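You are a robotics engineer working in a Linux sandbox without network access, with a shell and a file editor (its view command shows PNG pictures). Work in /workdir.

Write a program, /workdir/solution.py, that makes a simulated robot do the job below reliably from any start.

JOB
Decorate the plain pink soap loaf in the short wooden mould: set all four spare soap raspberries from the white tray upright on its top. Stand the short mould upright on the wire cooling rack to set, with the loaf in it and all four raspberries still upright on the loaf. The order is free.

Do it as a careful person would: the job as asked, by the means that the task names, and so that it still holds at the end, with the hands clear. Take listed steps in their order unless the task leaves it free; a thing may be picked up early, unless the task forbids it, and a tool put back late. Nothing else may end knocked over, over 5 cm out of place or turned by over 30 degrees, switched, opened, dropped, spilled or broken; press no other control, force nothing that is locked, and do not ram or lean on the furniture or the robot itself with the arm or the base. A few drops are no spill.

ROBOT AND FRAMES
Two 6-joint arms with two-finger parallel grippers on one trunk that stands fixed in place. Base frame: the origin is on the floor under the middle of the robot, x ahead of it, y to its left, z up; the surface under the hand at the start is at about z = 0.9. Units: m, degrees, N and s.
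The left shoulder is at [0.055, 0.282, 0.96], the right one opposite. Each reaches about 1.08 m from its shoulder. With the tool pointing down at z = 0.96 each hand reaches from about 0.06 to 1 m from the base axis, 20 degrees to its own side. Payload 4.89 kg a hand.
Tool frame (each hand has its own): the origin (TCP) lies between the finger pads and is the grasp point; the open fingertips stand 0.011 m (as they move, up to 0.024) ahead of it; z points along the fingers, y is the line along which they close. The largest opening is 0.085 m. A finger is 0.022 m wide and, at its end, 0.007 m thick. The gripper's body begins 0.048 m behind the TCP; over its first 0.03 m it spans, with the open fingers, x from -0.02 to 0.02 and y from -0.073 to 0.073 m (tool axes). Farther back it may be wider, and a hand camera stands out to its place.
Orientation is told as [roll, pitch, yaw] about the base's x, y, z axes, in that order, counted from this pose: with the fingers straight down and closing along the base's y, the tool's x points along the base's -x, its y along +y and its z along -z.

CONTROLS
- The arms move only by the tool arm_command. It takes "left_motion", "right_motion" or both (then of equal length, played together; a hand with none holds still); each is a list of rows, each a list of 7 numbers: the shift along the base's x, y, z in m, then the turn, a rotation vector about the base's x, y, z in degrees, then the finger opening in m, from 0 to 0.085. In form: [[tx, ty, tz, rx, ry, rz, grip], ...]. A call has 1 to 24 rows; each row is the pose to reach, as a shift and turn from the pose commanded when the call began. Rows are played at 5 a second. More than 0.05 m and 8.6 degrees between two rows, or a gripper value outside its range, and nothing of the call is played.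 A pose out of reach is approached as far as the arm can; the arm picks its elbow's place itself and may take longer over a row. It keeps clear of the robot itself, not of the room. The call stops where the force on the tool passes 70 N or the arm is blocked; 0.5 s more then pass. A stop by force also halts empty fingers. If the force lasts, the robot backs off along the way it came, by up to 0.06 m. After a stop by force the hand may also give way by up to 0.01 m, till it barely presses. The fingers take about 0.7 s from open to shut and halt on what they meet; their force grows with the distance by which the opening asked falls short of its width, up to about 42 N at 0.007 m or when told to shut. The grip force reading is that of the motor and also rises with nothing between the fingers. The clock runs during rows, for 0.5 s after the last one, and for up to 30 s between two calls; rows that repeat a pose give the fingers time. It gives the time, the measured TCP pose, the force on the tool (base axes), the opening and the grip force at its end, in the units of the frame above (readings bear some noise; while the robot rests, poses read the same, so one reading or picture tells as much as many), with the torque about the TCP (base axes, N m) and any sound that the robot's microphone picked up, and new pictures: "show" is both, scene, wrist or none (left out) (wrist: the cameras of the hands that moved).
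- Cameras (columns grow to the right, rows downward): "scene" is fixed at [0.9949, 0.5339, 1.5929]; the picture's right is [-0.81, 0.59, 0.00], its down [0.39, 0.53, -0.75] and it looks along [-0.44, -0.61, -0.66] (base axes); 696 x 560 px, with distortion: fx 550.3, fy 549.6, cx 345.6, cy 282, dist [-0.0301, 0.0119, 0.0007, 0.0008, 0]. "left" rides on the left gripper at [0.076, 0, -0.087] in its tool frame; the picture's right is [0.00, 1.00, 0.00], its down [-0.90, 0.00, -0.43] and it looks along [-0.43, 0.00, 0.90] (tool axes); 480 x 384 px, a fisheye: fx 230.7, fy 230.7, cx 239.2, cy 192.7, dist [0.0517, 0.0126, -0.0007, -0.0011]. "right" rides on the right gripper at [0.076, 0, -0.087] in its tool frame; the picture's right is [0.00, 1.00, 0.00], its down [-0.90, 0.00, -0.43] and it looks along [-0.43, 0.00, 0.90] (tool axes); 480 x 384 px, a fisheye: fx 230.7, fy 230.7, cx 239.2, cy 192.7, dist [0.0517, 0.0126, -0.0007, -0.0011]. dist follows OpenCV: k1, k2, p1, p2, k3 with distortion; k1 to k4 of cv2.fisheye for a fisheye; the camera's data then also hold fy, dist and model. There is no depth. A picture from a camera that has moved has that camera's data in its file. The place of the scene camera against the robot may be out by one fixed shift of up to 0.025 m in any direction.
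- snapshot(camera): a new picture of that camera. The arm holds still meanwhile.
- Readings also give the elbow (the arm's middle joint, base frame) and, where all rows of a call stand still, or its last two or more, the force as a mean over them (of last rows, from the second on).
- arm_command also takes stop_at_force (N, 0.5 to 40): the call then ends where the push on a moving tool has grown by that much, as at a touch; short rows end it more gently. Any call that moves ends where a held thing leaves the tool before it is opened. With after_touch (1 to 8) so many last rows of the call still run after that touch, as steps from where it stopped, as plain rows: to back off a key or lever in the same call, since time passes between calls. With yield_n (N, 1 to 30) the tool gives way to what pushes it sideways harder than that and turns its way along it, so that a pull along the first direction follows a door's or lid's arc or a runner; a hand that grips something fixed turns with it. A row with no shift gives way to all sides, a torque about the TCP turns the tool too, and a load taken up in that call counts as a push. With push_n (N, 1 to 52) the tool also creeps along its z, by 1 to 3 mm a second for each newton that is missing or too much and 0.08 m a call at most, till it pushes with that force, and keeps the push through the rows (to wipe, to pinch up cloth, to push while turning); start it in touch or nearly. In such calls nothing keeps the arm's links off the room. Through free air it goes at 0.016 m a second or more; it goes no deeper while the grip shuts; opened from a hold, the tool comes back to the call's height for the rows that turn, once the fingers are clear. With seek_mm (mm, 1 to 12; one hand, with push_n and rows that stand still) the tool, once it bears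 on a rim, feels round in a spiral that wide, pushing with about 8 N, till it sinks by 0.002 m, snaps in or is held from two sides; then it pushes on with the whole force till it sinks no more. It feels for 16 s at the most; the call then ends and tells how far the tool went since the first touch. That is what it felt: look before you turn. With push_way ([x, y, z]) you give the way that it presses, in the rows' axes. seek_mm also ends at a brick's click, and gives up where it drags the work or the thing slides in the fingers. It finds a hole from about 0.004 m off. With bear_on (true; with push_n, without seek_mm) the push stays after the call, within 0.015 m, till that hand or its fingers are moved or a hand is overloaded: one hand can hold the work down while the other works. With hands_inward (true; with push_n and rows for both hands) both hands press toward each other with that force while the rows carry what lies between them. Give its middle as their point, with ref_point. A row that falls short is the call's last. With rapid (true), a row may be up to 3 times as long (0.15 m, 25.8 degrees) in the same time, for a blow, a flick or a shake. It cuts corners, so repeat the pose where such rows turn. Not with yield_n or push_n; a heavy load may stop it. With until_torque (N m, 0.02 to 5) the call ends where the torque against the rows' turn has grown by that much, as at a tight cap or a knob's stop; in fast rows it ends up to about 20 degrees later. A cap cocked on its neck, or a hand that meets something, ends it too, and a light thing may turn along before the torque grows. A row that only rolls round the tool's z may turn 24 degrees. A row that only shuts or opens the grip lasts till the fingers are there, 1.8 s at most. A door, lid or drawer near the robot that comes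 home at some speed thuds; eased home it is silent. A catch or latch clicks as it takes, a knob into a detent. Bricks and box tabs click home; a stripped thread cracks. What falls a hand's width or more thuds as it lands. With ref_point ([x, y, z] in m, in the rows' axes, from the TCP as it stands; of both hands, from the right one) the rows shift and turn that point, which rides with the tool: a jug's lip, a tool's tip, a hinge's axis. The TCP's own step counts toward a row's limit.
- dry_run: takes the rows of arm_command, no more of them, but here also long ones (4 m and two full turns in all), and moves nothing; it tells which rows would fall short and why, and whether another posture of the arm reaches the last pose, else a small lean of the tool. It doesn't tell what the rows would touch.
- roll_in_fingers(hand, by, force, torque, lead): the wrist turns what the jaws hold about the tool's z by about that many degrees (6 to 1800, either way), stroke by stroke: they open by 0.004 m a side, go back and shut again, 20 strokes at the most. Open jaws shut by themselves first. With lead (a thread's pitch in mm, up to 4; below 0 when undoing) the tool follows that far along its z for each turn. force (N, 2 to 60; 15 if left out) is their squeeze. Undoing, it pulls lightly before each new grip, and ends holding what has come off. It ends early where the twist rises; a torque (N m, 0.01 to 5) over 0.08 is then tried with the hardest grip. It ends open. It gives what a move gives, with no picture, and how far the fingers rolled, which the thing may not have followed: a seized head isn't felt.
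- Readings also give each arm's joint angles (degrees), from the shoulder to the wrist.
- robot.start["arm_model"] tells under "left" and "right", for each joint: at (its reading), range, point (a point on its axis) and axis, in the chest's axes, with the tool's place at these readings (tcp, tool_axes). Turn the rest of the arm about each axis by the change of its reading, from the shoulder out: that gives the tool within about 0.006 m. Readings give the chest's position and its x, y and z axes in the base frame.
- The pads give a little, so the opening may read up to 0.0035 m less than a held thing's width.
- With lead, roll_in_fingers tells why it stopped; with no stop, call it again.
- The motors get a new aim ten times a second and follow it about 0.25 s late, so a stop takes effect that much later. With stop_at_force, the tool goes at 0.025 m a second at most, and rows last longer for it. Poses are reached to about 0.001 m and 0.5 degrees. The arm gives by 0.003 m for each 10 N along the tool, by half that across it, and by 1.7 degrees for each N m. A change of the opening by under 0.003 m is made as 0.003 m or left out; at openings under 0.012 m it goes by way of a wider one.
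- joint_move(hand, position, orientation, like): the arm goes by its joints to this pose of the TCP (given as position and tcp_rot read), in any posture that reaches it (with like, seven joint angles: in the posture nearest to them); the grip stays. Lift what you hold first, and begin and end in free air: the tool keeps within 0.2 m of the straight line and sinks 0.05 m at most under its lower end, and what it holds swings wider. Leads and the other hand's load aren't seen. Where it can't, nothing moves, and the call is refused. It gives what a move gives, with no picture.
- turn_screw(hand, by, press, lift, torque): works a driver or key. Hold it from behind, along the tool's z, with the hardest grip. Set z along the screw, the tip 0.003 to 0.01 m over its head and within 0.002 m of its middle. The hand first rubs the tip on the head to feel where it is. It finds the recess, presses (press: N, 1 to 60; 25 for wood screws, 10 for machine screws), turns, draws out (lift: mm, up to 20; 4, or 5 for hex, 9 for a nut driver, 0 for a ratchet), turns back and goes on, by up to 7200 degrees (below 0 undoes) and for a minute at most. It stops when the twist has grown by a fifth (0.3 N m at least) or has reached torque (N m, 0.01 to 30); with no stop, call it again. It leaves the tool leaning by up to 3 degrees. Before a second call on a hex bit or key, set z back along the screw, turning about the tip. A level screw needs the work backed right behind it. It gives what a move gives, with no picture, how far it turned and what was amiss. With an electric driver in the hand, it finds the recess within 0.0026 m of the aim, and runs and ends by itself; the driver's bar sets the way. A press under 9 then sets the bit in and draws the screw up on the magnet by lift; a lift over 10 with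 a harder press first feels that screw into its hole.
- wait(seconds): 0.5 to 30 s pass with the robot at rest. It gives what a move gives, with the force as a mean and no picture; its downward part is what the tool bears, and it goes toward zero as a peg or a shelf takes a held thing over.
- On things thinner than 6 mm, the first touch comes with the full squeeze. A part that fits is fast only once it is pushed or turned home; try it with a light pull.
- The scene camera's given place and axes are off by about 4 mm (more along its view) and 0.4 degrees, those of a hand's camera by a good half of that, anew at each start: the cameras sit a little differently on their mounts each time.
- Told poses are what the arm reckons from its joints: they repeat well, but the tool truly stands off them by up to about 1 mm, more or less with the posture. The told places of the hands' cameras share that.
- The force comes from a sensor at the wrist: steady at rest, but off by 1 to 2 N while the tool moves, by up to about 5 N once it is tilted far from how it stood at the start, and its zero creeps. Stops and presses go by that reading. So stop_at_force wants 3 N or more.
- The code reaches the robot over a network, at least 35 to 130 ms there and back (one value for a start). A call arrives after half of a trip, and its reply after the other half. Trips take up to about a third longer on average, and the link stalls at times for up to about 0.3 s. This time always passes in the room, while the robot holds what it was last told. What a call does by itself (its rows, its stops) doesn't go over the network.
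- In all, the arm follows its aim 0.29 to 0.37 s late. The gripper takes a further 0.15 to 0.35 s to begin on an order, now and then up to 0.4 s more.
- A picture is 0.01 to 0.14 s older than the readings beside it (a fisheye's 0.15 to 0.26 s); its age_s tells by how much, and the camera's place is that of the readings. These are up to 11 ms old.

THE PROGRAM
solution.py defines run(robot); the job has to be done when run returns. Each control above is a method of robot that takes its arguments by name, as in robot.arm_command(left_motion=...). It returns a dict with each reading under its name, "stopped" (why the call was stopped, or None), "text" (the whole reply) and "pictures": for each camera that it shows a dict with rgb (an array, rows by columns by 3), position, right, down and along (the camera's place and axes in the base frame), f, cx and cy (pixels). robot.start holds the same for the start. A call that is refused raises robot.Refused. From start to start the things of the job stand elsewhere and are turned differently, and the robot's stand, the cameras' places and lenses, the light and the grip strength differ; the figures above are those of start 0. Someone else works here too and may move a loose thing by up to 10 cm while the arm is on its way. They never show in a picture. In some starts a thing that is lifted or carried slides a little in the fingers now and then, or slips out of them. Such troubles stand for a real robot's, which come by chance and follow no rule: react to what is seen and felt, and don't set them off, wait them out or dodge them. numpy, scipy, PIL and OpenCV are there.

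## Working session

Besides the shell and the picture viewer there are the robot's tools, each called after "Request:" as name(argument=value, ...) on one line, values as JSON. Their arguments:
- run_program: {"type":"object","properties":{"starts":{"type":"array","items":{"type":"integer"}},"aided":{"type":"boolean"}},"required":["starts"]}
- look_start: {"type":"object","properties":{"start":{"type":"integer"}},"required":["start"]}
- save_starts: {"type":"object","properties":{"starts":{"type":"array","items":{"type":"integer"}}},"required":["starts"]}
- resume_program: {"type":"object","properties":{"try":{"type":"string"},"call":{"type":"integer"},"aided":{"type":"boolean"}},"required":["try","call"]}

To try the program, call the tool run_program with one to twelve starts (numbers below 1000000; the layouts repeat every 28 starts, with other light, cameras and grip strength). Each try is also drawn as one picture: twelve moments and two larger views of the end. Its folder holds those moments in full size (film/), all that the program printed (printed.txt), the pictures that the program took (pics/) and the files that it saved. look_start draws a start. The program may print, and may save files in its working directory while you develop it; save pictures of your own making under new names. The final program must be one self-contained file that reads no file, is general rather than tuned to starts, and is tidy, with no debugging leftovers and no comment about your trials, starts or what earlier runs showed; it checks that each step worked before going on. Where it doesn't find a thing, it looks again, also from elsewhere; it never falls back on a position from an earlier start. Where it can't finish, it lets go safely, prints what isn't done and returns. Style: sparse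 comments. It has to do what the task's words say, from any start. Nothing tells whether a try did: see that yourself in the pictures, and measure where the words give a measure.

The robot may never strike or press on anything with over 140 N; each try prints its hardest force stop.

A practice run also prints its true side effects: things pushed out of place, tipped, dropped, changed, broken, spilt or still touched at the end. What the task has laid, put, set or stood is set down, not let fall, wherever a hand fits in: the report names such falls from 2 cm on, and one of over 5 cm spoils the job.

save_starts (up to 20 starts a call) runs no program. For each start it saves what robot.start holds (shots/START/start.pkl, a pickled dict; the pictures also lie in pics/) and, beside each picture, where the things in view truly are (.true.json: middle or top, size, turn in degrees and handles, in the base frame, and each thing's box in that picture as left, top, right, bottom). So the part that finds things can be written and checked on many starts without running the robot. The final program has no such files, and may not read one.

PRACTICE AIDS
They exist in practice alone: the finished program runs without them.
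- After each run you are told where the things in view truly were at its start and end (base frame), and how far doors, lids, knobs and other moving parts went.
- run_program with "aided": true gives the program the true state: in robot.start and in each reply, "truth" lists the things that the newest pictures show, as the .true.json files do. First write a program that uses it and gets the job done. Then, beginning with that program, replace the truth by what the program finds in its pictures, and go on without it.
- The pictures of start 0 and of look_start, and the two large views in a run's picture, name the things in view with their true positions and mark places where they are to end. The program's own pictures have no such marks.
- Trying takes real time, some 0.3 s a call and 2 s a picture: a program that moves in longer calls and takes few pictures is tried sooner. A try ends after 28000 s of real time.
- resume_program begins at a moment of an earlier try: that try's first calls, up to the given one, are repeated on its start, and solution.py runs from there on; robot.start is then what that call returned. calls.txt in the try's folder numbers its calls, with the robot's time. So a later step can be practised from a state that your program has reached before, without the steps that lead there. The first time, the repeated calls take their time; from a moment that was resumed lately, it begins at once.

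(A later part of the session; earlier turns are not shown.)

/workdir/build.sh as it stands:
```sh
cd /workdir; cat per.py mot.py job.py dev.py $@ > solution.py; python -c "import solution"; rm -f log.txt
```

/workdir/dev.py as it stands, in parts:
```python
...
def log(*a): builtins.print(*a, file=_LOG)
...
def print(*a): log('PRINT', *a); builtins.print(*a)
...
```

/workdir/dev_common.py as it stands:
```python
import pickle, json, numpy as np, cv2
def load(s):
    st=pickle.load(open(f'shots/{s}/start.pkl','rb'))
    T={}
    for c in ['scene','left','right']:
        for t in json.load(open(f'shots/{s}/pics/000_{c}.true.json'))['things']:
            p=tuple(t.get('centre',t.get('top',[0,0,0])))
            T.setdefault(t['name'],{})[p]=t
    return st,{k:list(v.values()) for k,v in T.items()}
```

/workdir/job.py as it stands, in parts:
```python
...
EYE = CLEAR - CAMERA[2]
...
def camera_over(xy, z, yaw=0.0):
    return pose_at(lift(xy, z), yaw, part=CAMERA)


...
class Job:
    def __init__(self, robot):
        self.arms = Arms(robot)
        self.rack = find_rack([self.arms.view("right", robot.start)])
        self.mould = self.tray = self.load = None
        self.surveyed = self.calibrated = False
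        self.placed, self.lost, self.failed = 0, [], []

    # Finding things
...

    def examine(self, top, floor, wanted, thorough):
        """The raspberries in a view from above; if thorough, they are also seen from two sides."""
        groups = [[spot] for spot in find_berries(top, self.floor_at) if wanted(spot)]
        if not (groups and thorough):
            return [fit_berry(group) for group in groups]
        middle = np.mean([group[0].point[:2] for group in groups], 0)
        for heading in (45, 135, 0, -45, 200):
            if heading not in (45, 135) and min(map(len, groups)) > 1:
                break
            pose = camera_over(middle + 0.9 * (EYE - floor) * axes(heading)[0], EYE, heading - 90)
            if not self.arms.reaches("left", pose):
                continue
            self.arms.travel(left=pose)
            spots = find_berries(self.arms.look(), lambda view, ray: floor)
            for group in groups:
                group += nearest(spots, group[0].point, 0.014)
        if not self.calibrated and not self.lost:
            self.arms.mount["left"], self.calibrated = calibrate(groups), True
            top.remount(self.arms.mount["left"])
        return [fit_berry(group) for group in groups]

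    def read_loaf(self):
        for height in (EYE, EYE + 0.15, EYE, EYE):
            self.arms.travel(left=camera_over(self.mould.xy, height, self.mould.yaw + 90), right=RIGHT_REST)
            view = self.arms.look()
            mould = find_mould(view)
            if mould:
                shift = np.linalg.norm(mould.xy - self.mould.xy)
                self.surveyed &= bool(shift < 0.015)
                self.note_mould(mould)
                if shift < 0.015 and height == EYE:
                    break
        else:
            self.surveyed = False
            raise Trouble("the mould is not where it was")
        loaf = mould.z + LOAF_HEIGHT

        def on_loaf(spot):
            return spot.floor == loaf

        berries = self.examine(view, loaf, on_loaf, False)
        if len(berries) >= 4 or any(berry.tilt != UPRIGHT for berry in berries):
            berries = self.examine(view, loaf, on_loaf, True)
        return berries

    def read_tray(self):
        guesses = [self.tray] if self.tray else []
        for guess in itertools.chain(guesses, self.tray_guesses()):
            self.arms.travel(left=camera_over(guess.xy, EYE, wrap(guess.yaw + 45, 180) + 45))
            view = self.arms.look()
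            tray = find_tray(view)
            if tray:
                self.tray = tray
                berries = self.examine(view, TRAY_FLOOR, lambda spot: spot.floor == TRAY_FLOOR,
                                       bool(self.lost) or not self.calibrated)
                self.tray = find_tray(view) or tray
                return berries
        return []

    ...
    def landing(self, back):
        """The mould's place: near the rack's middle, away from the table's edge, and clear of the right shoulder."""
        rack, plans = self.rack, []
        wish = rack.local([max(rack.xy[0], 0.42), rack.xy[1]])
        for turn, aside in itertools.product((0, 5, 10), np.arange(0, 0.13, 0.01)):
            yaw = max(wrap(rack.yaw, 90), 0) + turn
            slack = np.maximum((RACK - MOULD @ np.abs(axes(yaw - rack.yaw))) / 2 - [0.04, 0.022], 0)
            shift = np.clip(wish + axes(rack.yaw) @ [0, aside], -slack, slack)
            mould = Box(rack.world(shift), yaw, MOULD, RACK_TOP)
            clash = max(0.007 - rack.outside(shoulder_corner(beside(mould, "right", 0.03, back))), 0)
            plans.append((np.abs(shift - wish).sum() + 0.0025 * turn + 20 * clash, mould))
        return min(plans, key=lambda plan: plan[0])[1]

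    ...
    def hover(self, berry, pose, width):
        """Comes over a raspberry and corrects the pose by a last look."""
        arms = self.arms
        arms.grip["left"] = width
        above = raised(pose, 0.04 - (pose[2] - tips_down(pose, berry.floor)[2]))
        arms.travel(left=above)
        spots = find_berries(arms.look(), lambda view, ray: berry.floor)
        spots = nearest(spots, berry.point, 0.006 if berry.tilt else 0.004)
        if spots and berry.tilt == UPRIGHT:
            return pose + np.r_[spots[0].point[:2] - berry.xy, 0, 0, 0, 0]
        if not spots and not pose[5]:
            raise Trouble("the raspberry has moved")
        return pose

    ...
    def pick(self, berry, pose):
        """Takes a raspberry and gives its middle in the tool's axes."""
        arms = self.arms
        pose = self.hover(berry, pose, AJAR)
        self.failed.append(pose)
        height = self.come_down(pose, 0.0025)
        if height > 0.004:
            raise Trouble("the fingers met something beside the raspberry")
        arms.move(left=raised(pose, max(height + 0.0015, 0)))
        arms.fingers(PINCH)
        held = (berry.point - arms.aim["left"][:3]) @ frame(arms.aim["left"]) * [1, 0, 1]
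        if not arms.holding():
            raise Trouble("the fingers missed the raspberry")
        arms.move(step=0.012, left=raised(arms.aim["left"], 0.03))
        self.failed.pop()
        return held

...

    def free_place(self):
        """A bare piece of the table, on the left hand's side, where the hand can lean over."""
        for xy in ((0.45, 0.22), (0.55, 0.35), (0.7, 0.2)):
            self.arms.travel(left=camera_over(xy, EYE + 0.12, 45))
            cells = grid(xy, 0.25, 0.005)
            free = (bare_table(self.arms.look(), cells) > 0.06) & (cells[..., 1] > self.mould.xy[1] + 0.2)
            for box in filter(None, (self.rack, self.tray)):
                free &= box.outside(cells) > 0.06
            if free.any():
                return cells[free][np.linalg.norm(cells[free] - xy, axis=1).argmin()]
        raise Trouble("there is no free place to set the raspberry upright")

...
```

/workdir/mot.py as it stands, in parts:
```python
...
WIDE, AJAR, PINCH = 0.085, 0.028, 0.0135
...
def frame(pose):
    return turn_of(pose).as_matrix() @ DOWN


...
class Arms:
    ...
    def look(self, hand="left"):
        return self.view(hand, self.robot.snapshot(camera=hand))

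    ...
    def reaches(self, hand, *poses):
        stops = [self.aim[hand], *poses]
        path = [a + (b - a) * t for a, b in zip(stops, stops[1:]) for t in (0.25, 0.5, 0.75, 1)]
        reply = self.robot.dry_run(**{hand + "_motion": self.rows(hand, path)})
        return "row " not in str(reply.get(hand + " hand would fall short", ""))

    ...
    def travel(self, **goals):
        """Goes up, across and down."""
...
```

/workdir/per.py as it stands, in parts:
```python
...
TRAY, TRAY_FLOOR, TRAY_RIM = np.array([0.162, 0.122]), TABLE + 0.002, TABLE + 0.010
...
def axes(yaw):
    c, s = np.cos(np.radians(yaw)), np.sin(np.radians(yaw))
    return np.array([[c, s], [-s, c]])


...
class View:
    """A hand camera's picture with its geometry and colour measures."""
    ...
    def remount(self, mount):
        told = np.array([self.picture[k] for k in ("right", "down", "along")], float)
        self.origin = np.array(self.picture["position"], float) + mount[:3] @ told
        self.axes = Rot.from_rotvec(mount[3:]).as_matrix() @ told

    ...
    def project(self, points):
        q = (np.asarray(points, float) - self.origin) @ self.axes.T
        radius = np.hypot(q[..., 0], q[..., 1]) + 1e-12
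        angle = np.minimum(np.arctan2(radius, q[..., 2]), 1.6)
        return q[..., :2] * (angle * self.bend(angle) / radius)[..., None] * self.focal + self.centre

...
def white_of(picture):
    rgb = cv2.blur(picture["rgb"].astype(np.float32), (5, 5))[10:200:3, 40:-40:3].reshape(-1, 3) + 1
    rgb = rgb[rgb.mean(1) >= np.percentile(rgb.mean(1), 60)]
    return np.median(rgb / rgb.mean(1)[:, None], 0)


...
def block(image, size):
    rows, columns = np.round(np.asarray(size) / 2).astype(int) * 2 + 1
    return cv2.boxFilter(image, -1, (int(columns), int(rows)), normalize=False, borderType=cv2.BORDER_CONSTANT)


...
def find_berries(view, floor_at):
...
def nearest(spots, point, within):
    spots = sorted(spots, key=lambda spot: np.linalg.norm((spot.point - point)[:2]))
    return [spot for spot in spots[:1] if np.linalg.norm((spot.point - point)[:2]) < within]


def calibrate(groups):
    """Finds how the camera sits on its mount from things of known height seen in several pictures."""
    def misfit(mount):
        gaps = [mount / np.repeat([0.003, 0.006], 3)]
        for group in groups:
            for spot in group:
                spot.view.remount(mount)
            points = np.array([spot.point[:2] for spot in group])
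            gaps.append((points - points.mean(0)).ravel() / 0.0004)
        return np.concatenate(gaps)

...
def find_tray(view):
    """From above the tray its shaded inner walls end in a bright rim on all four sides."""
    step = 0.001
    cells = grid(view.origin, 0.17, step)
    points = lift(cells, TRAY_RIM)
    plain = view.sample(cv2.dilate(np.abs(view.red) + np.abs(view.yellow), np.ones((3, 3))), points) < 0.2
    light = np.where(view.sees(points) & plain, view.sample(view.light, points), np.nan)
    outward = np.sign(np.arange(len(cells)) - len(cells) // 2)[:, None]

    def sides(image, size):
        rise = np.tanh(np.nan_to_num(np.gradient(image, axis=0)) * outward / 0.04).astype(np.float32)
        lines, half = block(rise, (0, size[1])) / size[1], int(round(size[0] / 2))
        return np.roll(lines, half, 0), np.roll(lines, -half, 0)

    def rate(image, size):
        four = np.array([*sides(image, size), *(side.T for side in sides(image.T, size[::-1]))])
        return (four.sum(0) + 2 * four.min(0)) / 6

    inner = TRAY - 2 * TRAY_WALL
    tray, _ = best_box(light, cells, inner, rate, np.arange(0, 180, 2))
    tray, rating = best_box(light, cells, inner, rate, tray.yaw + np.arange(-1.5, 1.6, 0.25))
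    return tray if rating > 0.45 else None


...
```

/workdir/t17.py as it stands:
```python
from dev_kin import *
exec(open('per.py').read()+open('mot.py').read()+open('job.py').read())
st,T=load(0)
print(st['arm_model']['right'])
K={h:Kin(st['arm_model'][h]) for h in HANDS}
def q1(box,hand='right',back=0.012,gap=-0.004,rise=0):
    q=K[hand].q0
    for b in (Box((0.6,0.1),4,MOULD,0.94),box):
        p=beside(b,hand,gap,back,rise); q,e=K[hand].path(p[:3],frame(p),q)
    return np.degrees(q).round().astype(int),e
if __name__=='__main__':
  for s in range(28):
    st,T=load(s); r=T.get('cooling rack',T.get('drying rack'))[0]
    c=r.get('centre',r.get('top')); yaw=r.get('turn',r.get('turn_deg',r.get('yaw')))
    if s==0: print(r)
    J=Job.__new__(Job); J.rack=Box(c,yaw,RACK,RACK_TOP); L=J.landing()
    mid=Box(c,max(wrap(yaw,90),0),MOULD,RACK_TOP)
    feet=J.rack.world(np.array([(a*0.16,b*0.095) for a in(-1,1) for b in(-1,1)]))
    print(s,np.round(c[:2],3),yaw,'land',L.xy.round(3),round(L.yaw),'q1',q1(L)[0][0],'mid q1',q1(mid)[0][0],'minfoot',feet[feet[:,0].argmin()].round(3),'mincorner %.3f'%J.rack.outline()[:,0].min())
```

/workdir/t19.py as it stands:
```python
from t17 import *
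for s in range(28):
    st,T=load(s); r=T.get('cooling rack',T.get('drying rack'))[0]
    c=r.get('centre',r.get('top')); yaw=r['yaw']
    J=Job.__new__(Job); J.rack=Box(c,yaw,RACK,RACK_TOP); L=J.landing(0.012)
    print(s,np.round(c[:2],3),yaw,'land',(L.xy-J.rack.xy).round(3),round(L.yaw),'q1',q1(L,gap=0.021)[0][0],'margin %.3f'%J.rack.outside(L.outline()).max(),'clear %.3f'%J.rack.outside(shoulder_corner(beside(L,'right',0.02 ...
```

View /workdir/pics/m.jpg

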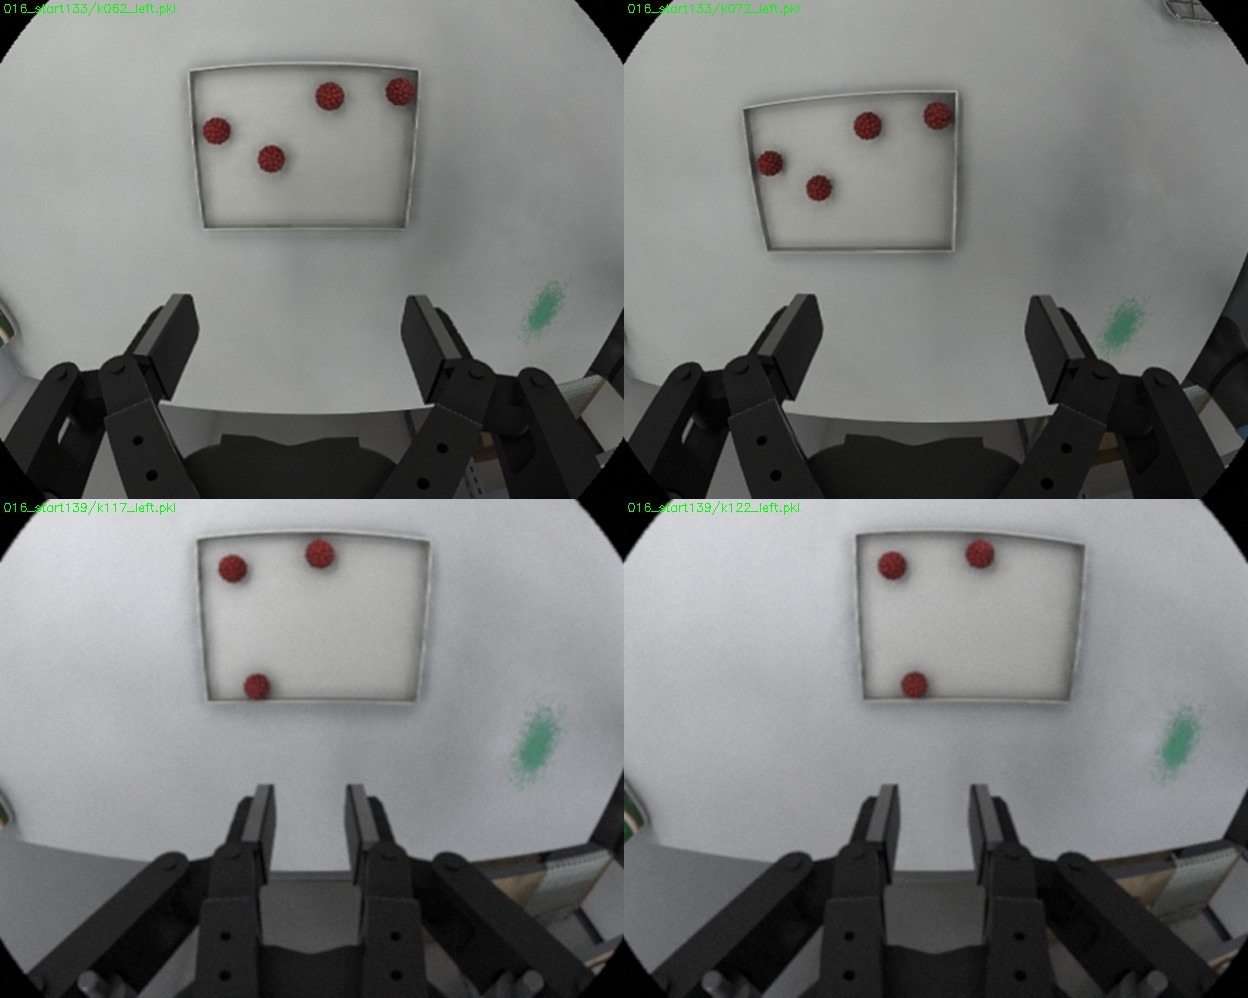

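```bash
cd /workdir && grep -h "calibrate" runs/01[0-6]*/log.txt | grep "3, 3, 3, 3" | python -c "
import sys,re,numpy as np
np.set_printoptions(precision=2,suppress=True)
M=np.array([eval(re.search(r'array\((\[.*?\])',l).group(1)) for l in sys.stdin])
print(len(M),M.mean(0)*1000,M.std(0)*1000,np.abs(M).max(0)*1000)"
python - <<'EOF'
import pickle,cv2,numpy as np
exec(open('per.py').read()+open('mot.py').read())
from dev_common import load
ims=[]
for s in (0,5,9,21):
    st,T=load(s)
    for h in ('left','right'):
        p=st['pictures'][h]; v=View(p,white_of(p))
        pose=np.r_[st[h+'_position'],Rot.from_euler('xyz',st[h+'_tcp_rot'],degrees=True).as_euler('ZXY',degrees=True)]
        w=st[h+'_grip_width']/2
        im=cv2.resize(p['rgb'][:,:,::-1],None,fx=3,fy=3,interpolation=cv2.INTER_CUBIC)
        im=(255*(im/255.)**0.6).astype(np.uint8)
        for sg in (-1,1):
            P=np.array([(0.011,w+0.007,-0.02),(0.011,w+0.007,0.011),(0.011,w,0.011),(-0.011,w,0.011),(-0.011,w,-0.02)])*[1,sg,1]
            uv=v.project(pose[:3]+P@frame(pose).T)
            cv2.polylines(im,[np.round((uv+0.5)*3-0.5).astype(np.int32)],False,(0,255,0),1)
        ims.append(im[630:960,300:1140])
cv2.imwrite('pics/m.jpg',np.vstack([np.hstack(ims[i:i+2]) for i in range(0,8,2)]))
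EOF
```

```text
35 [-0.3  -0.01  1.12 -0.65 -2.86 -1.13] [1.41 1.2  2.2  2.28 2.19 2.51] [3.5 2.8 5.7 5.4 7.1 7.8]
```

View /workdir/pics/m.jpg

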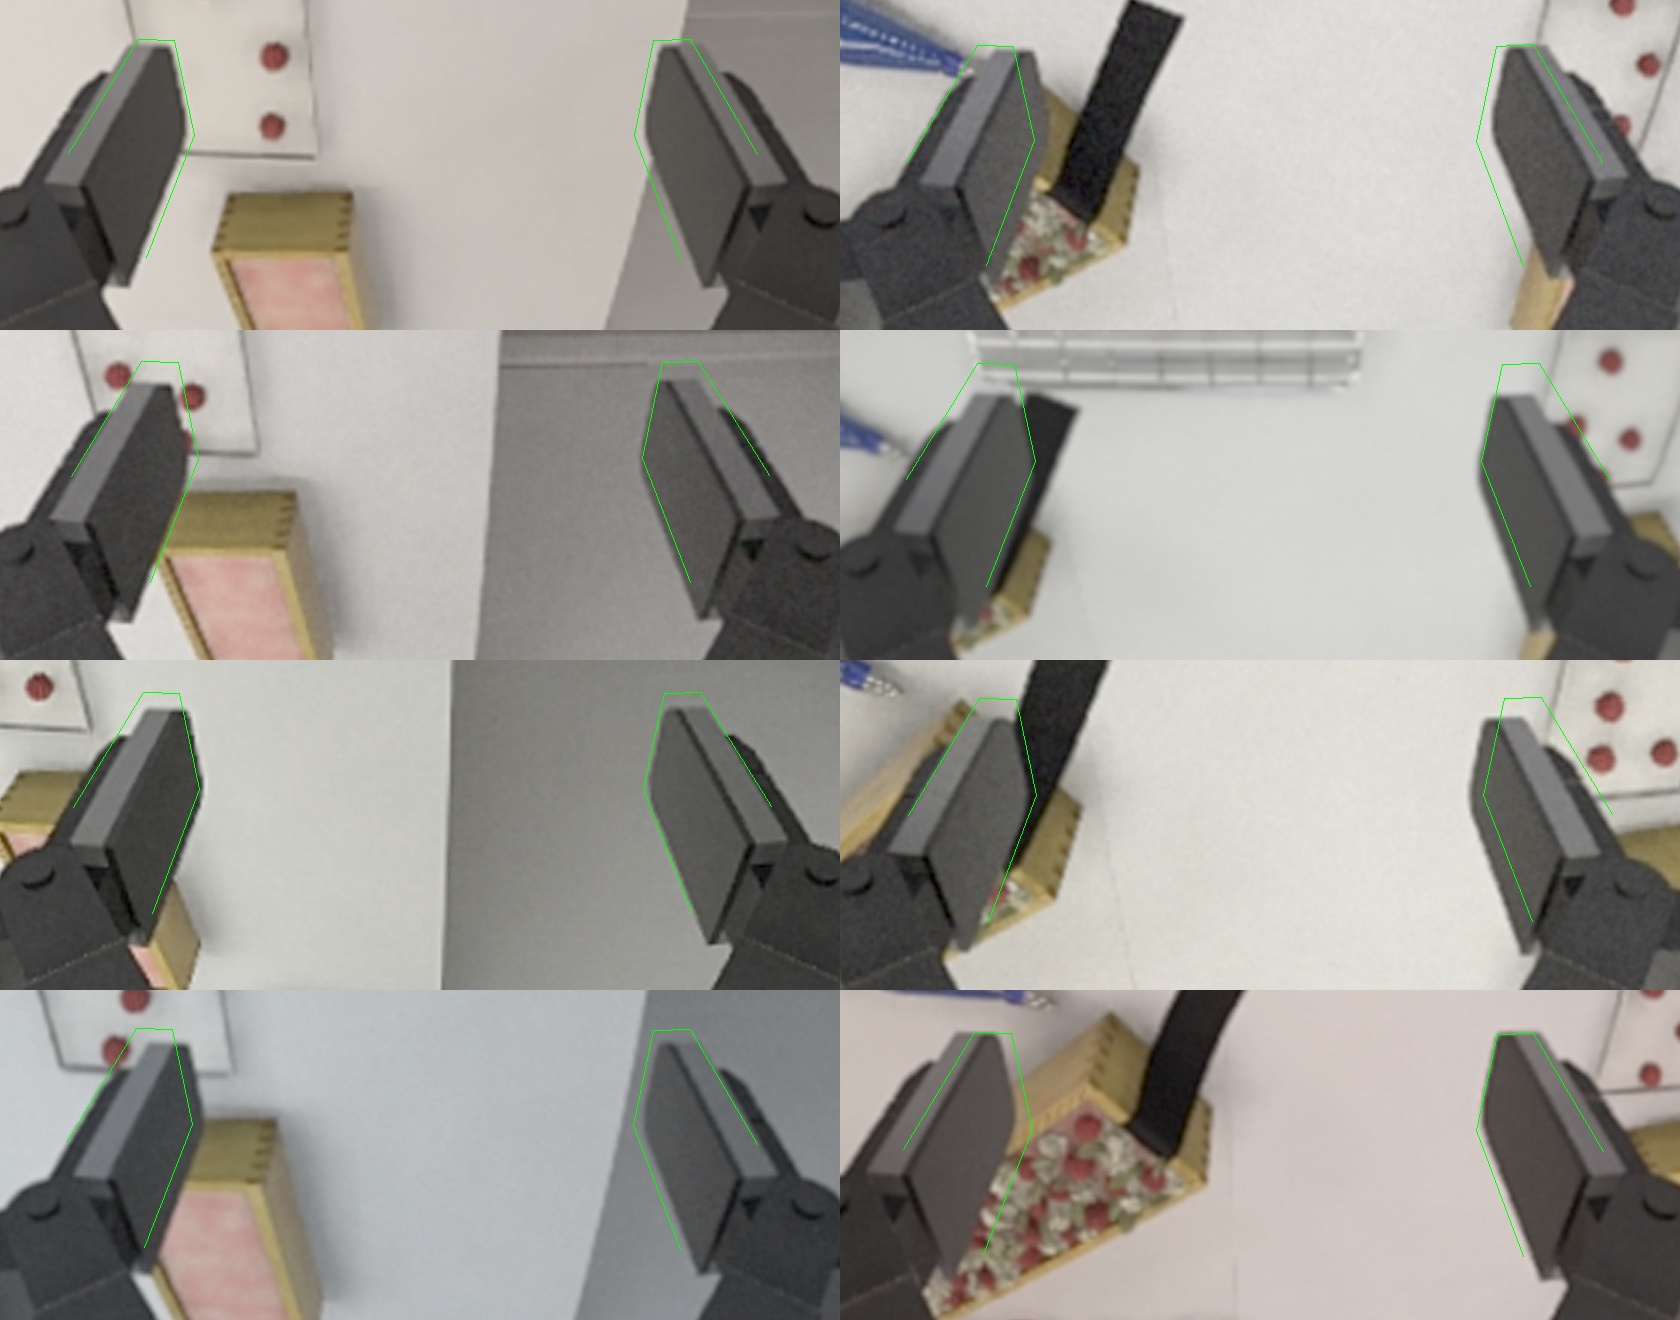

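```bash
cd /workdir && python - <<'EOF'
def sub(fn, pairs):
    s = open(fn).read()
    for a, b in pairs:
        assert s.count(a) == 1, (fn, a, s.count(a))
        s = s.replace(a, b)
    open(fn, 'w').write(s)
s=open('per.py').read()
i=s.index('    def sides(image, size):'); j=s.index('    inner = TRAY - 2')
s=s[:i]+'''    def lines(image, length):
        rise = np.tanh(np.nan_to_num(np.gradient(image, axis=0)) * outward / 0.04).astype(np.float32)
        return block(rise, (0, length)) / np.float32(length)

    def rate(image, size):
        sides, rating = (lines(image, size[1]), lines(image.T, size[0]).T), -1
        for scale in np.arange(0.93, 1.075, 0.01):  # the camera's height is not known exactly
            four = [np.roll(sides[k], round(way * scale * size[k] / 2), k) for k in (0, 1) for way in (1, -1)]
            rating = np.maximum(rating, (sum(four) + 2 * np.min(four, 0)) / 6)
        return rating

'''+s[j:]
open('per.py','w').write(s)
sub('per.py',[('mount / np.repeat([0.003, 0.006], 3)','mount / [0.003, 0.003, 0.005, 0.006, 0.006, 0.006]')])
sub('job.py',[
('''            pose = camera_over(middle + 0.9 * (EYE - floor) * axes(heading)[0], EYE, heading - 90)
            if not self.arms.reaches("left", pose):
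                continue
            self.arms.travel(left=pose)
            spots = find_berries(self.arms.look(), lambda view, ray: floor)
            for group in groups:
                group += nearest(spots, group[0].point, 0.014)
        if not self.calibrated and not self.lost:
            self.arms.mount["left"], self.calibrated = calibrate(groups), True
            top.remount(self.arms.mount["left"])
''','''            for slant in (0.9, 0.7, 0.5):
                pose = camera_over(middle + slant * (EYE - floor) * axes(heading)[0], EYE, heading - 90)
                if self.arms.reaches("left", pose):
                    self.arms.travel(left=pose)
                    spots = find_berries(self.arms.look(), lambda view, ray: floor)
                    for group in groups:
                        group += nearest(spots, group[0].point, 0.018)
                    break
        if not self.calibrated() and not self.lost:
            self.sightings += groups
            self.arms.mount["left"] = calibrate(self.sightings)
'''),
('''    def examine(self, top,''','''    def calibrated(self):
        return sum(len(group) > 2 for group in self.sightings) > 2

    def examine(self, top,'''),
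('''bool(self.lost) or not self.calibrated)''','''bool(self.lost) or not self.calibrated())'''),
('''        self.surveyed = self.calibrated = False
        self.placed, self.lost, self.failed = 0, [], []
''','''        self.surveyed, self.placed = False, 0
        self.sightings = []  # upright raspberries seen from several sides
        self.lost = []  # places where a raspberry was left or dropped
        self.failed = []  # grasps that did not work
'''),
('0.006 if berry.tilt else 0.004)','0.008)'),
('''        pose = self.hover(berry, pose, AJAR)
        self.failed.append(pose)
''','''        self.failed.append(pose)
        pose = self.hover(berry, pose, AJAR)
'''),
('itertools.product((0, 5, 10), np.arange(0, 0.13, 0.01))','itertools.product(range(0, 21, 5), np.arange(0, 0.13, 0.01))'),
('''            plans.append((np.abs(shift - wish).sum() + 0.0025 * turn + 20 * clash, mould))
''','''            edgeward = max(rack.xy[0] + 0.003 - mould.xy[0], 0)
            plans.append((np.abs(shift - wish).sum() + 0.0035 * turn + 20 * clash + 10 * edgeward, mould))
'''),
])
EOF
python t19.py | tail -28
cat > t20.py <<'EOF'
import glob,re,pickle,time,sys
from multiprocessing import Pool
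src=open('per.py').read().replace('return tray if rating > 0.45 else None','tray.seen=rating; return tray')
exec(src)
def items(kind):
    out=[]
    for d in sorted(glob.glob('runs/01[1-6]_*')):
        L=open(d+'/log.txt').read()
        c=[f"{d}/k{int(n):03d}_left.pkl" for n in re.findall(r'(\d+) snap left look<'+kind,L)]
        out+=c[:2] if kind=='read_tray' else c[:1]
    return out
def f(a):
    fn,dz=a; p=pickle.load(open(fn,'rb')); t=time.time()
    tr=find_tray(View(p,white_of(p),np.array([0,0,dz,0,0,0.])))
    return fn,dz,tr.seen,tr.xy,tr.yaw,time.time()-t
if __name__=='__main__':
    cv2.setNumThreads(1)
    with Pool(8) as P:
        pos=P.map(f,[(fn,dz) for fn in items('read_tray') for dz in (-0.006,0,0.006)])
        neg=P.map(f,[(fn,0) for k in ('read_loaf','free_place') for fn in items(k)])
    r=np.array([x[2] for x in pos]); print(len(r),np.percentile(r,[0,1,5,50]),np.mean([x[5] for x in pos]))
    for x in sorted(pos,key=lambda x:x[2])[:8]: print(x)
    sp=[np.ptp([pos[i+k][3] for k in range(3)],axis=0).max() for i in range(0,len(pos),3)]; print('spread',np.percentile(sp,[50,95,100]))
    for x in sorted(neg,key=lambda x:-x[2])[:6]: print('neg',x)
EOF
nproc; python t20.py
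```

```text
0 [ 0.353 -0.288] -97.0 land [0.007 0.057] 20 q1 -33 margin -0.018 clear 0.011
1 [ 0.439 -0.075] 178.0 land [0. 0.] 0 q1 -8 margin -0.077 clear 0.099
2 [ 0.4   -0.052] -90.0 land [0.008 0.   ] 0 q1 -5 margin -0.022 clear 0.148
3 [ 0.421 -0.101] 92.0 land [0. 0.] 2 q1 -13 margin -0.030 clear 0.142
4 [ 0.448 -0.052] 1.0 land [0. 0.] 1 q1 -4 margin -0.080 clear 0.130
5 [ 0.451 -0.159] -180.0 land [0. 0.] 0 q1 -22 margin -0.080 clear 0.070
6 [ 0.407 -0.1  ] -90.0 land [0.008 0.   ] 0 q1 -14 margin -0.022 clear 0.123
7 [ 0.375 -0.255] 91.0 land [0.008 0.019] 1 q1 -42 margin -0.022 clear 0.012
8 [ 0.415 -0.092] -92.0 land [0.005 0.   ] 0 q1 -12 margin -0.023 clear 0.132
9 [ 0.395 -0.101] -95.0 land [0.004 0.002] 0 q1 -14 margin -0.022 clear 0.097
10 [ 0.438 -0.15 ] -90.0 land [0. 0.] 0 q1 -21 margin -0.030 clear 0.129
11 [ 0.397 -0.181] -73.0 land [ 0.01  -0.004] 17 q1 -24 margin -0.022 clear 0.090
12 [ 0.384 -0.074] 86.0 land [0.005 0.002] 0 q1 -9 margin -0.022 clear 0.105
13 [ 0.35  -0.076] -88.0 land [ 0.008 -0.002] 2 q1 -11 margin -0.022 clear 0.078
14 [ 0.398 -0.15 ] -90.0 land [0.008 0.   ] 0 q1 -24 margin -0.022 clear 0.081
15 [ 0.359 -0.231] -92.0 land [0.008 0.052] 0 q1 -34 margin -0.022 clear 0.012
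16 [ 0.357 -0.204] -101.0 land [0.01 0.05] 0 q1 -28 margin -0.022 clear 0.013
17 [ 0.348 -0.15 ] -90.0 land [0.008 0.   ] 0 q1 -29 margin -0.022 clear 0.016
18 [ 0.464 -0.122] -75.0 land [0. 0.] 15 q1 -13 margin -0.030 clear 0.198
19 [ 0.45 -0.15] -90.0 land [0. 0.] 0 q1 -21 margin -0.030 clear 0.143
20 [ 0.45  -0.119] -90.0 land [0. 0.] 0 q1 -15 margin -0.030 clear 0.160
21 [ 0.362 -0.271] -77.0 land [ 0.003 -0.013] 28 q1 -35 margin -0.020 clear 0.010
22 [ 0.4   -0.144] -90.0 land [0.008 0.   ] 0 q1 -22 margin -0.022 clear 0.087
23 [ 0.45  -0.115] -90.0 land [0. 0.] 0 q1 -15 margin -0.030 clear 0.162
24 [ 0.42  -0.213] -95.0 land [0. 0.] 0 q1 -34 margin -0.026 clear 0.070
25 [ 0.346 -0.15 ] -90.0 land [0.008 0.   ] 0 q1 -29 margin -0.022 clear 0.013
26 [ 0.45  -0.109] -90.0 land [0. 0.] 0 q1 -14 margin -0.030 clear 0.166
27 [ 0.382 -0.121] 0.0 land [0.038 0.   ] 0 q1 -17 margin -0.062 clear 0.016
2
228 [0.57388413 0.58504761 0.78840526 0.90421981] 4.805811152123568
('runs/015_start101/k036_left.pkl', 0, np.float32(0.5738841), array([0.5773, 0.0895]), np.float64(0.0), 5.119173526763916)
('runs/016_start129/k036_left.pkl', 0.006, np.float32(0.5798453), array([0.5814874, 0.0920776]), np.float64(0.0), 2.620311975479126)
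('runs/015_start103/k036_left.pkl', 0.006, np.float32(0.5847445), array([0.6808282, 0.0941884]), np.float64(0.0), 5.1716954708099365)
('runs/015_start101/k036_left.pkl', 0.006, np.float32(0.5858671), array([0.5783174, 0.0930746]), np.float64(0.0), 5.5860583782196045)
('runs/016_start129/k036_left.pkl', -0.006, np.float32(0.58809686), array([0.5795126, 0.0859224]), np.float64(0.0), 2.733778953552246)
('runs/015_start103/k036_left.pkl', -0.006, np.float32(0.5927702), array([0.6797718, 0.0880116]), np.float64(0.0), 5.031585454940796)
('runs/015_start101/k036_left.pkl', -0.006, np.float32(0.593307), array([0.5762826, 0.0869254]), np.float64(0.0), 4.966211795806885)
('runs/016_start129/k036_left.pkl', 0, np.float32(0.59484535), array([0.5805, 0.0885]), np.float64(0.0), 2.516007423400879)
spread [0.0051732  0.0061843  0.00625498]
neg ('runs/011_start27/k032_left.pkl', 0, np.float32(0.4240866), array([ 0.30577925, -0.07668874]), np.float64(-89.75), 5.187812805175781)
neg ('runs/012_start27/k031_left.pkl', 0, np.float32(0.42311335), array([ 0.30511853, -0.07700698]), np.float64(89.75), 4.864494323730469)
neg ('runs/011_start3/k032_left.pkl', 0, np.float32(0.33780846), array([0.36970078, 0.06556535]), np.float64(2.75), 5.160736560821533)
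neg ('runs/014_start20/k101_left.pkl', 0, np.float32(0.29109675), array([0.52541908, 0.11361419]), np.float64(-0.75), 4.903576850891113)
neg ('runs/011_start19/k031_left.pkl', 0, np.float32(0.28520998), array([ 0.4356, -0.0115]), np.float64(0.0), 5.026869535446167)
neg ('runs/013_start10/k031_left.pkl', 0, np.float32(0.28084627), array([ 0.42519465, -0.00933994]), np.float64(0.25), 5.170871257781982)
```

```bash
cd /workdir && sed -i 's/0.0035 \* turn + 20/0.00025 * turn ** 2 + 20/' job.py && sed -i 's/return tray if rating > 0.45 else None/return tray if rating > 0.48 else None/' per.py && python t19.py | grep "^\(0\|7\|15\|16\|17\|21\|25\|27\) "; awk 'length>120{print FILENAME": "FNR": "length}' job.py per.py; sh build.sh
```

```text
0 [ 0.353 -0.288] -97.0 land [0.009 0.076] 15 q1 -33 margin -0.019 clear 0.012
7 [ 0.375 -0.255] 91.0 land [ 0.004 -0.001] 6 q1 -42 margin -0.022 clear 0.010
15 [ 0.359 -0.231] -92.0 land [0.004 0.042] 5 q1 -34 margin -0.022 clear 0.012
16 [ 0.357 -0.204] -101.0 land [0.008 0.041] 5 q1 -29 margin -0.020 clear 0.013
17 [ 0.348 -0.15 ] -90.0 land [0.008 0.   ] 0 q1 -29 margin -0.022 clear 0.016
21 [ 0.362 -0.271] -77.0 land [ 0.003 -0.013] 28 q1 -35 margin -0.020 clear 0.010
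25 [ 0.346 -0.15 ] -90.0 land [0.008 0.   ] 0 q1 -29 margin -0.022 clear 0.013
27 [ 0.382 -0.121] 0.0 land [0.038 0.   ] 0 q1 -17 margin -0.062 clear 0.016
```

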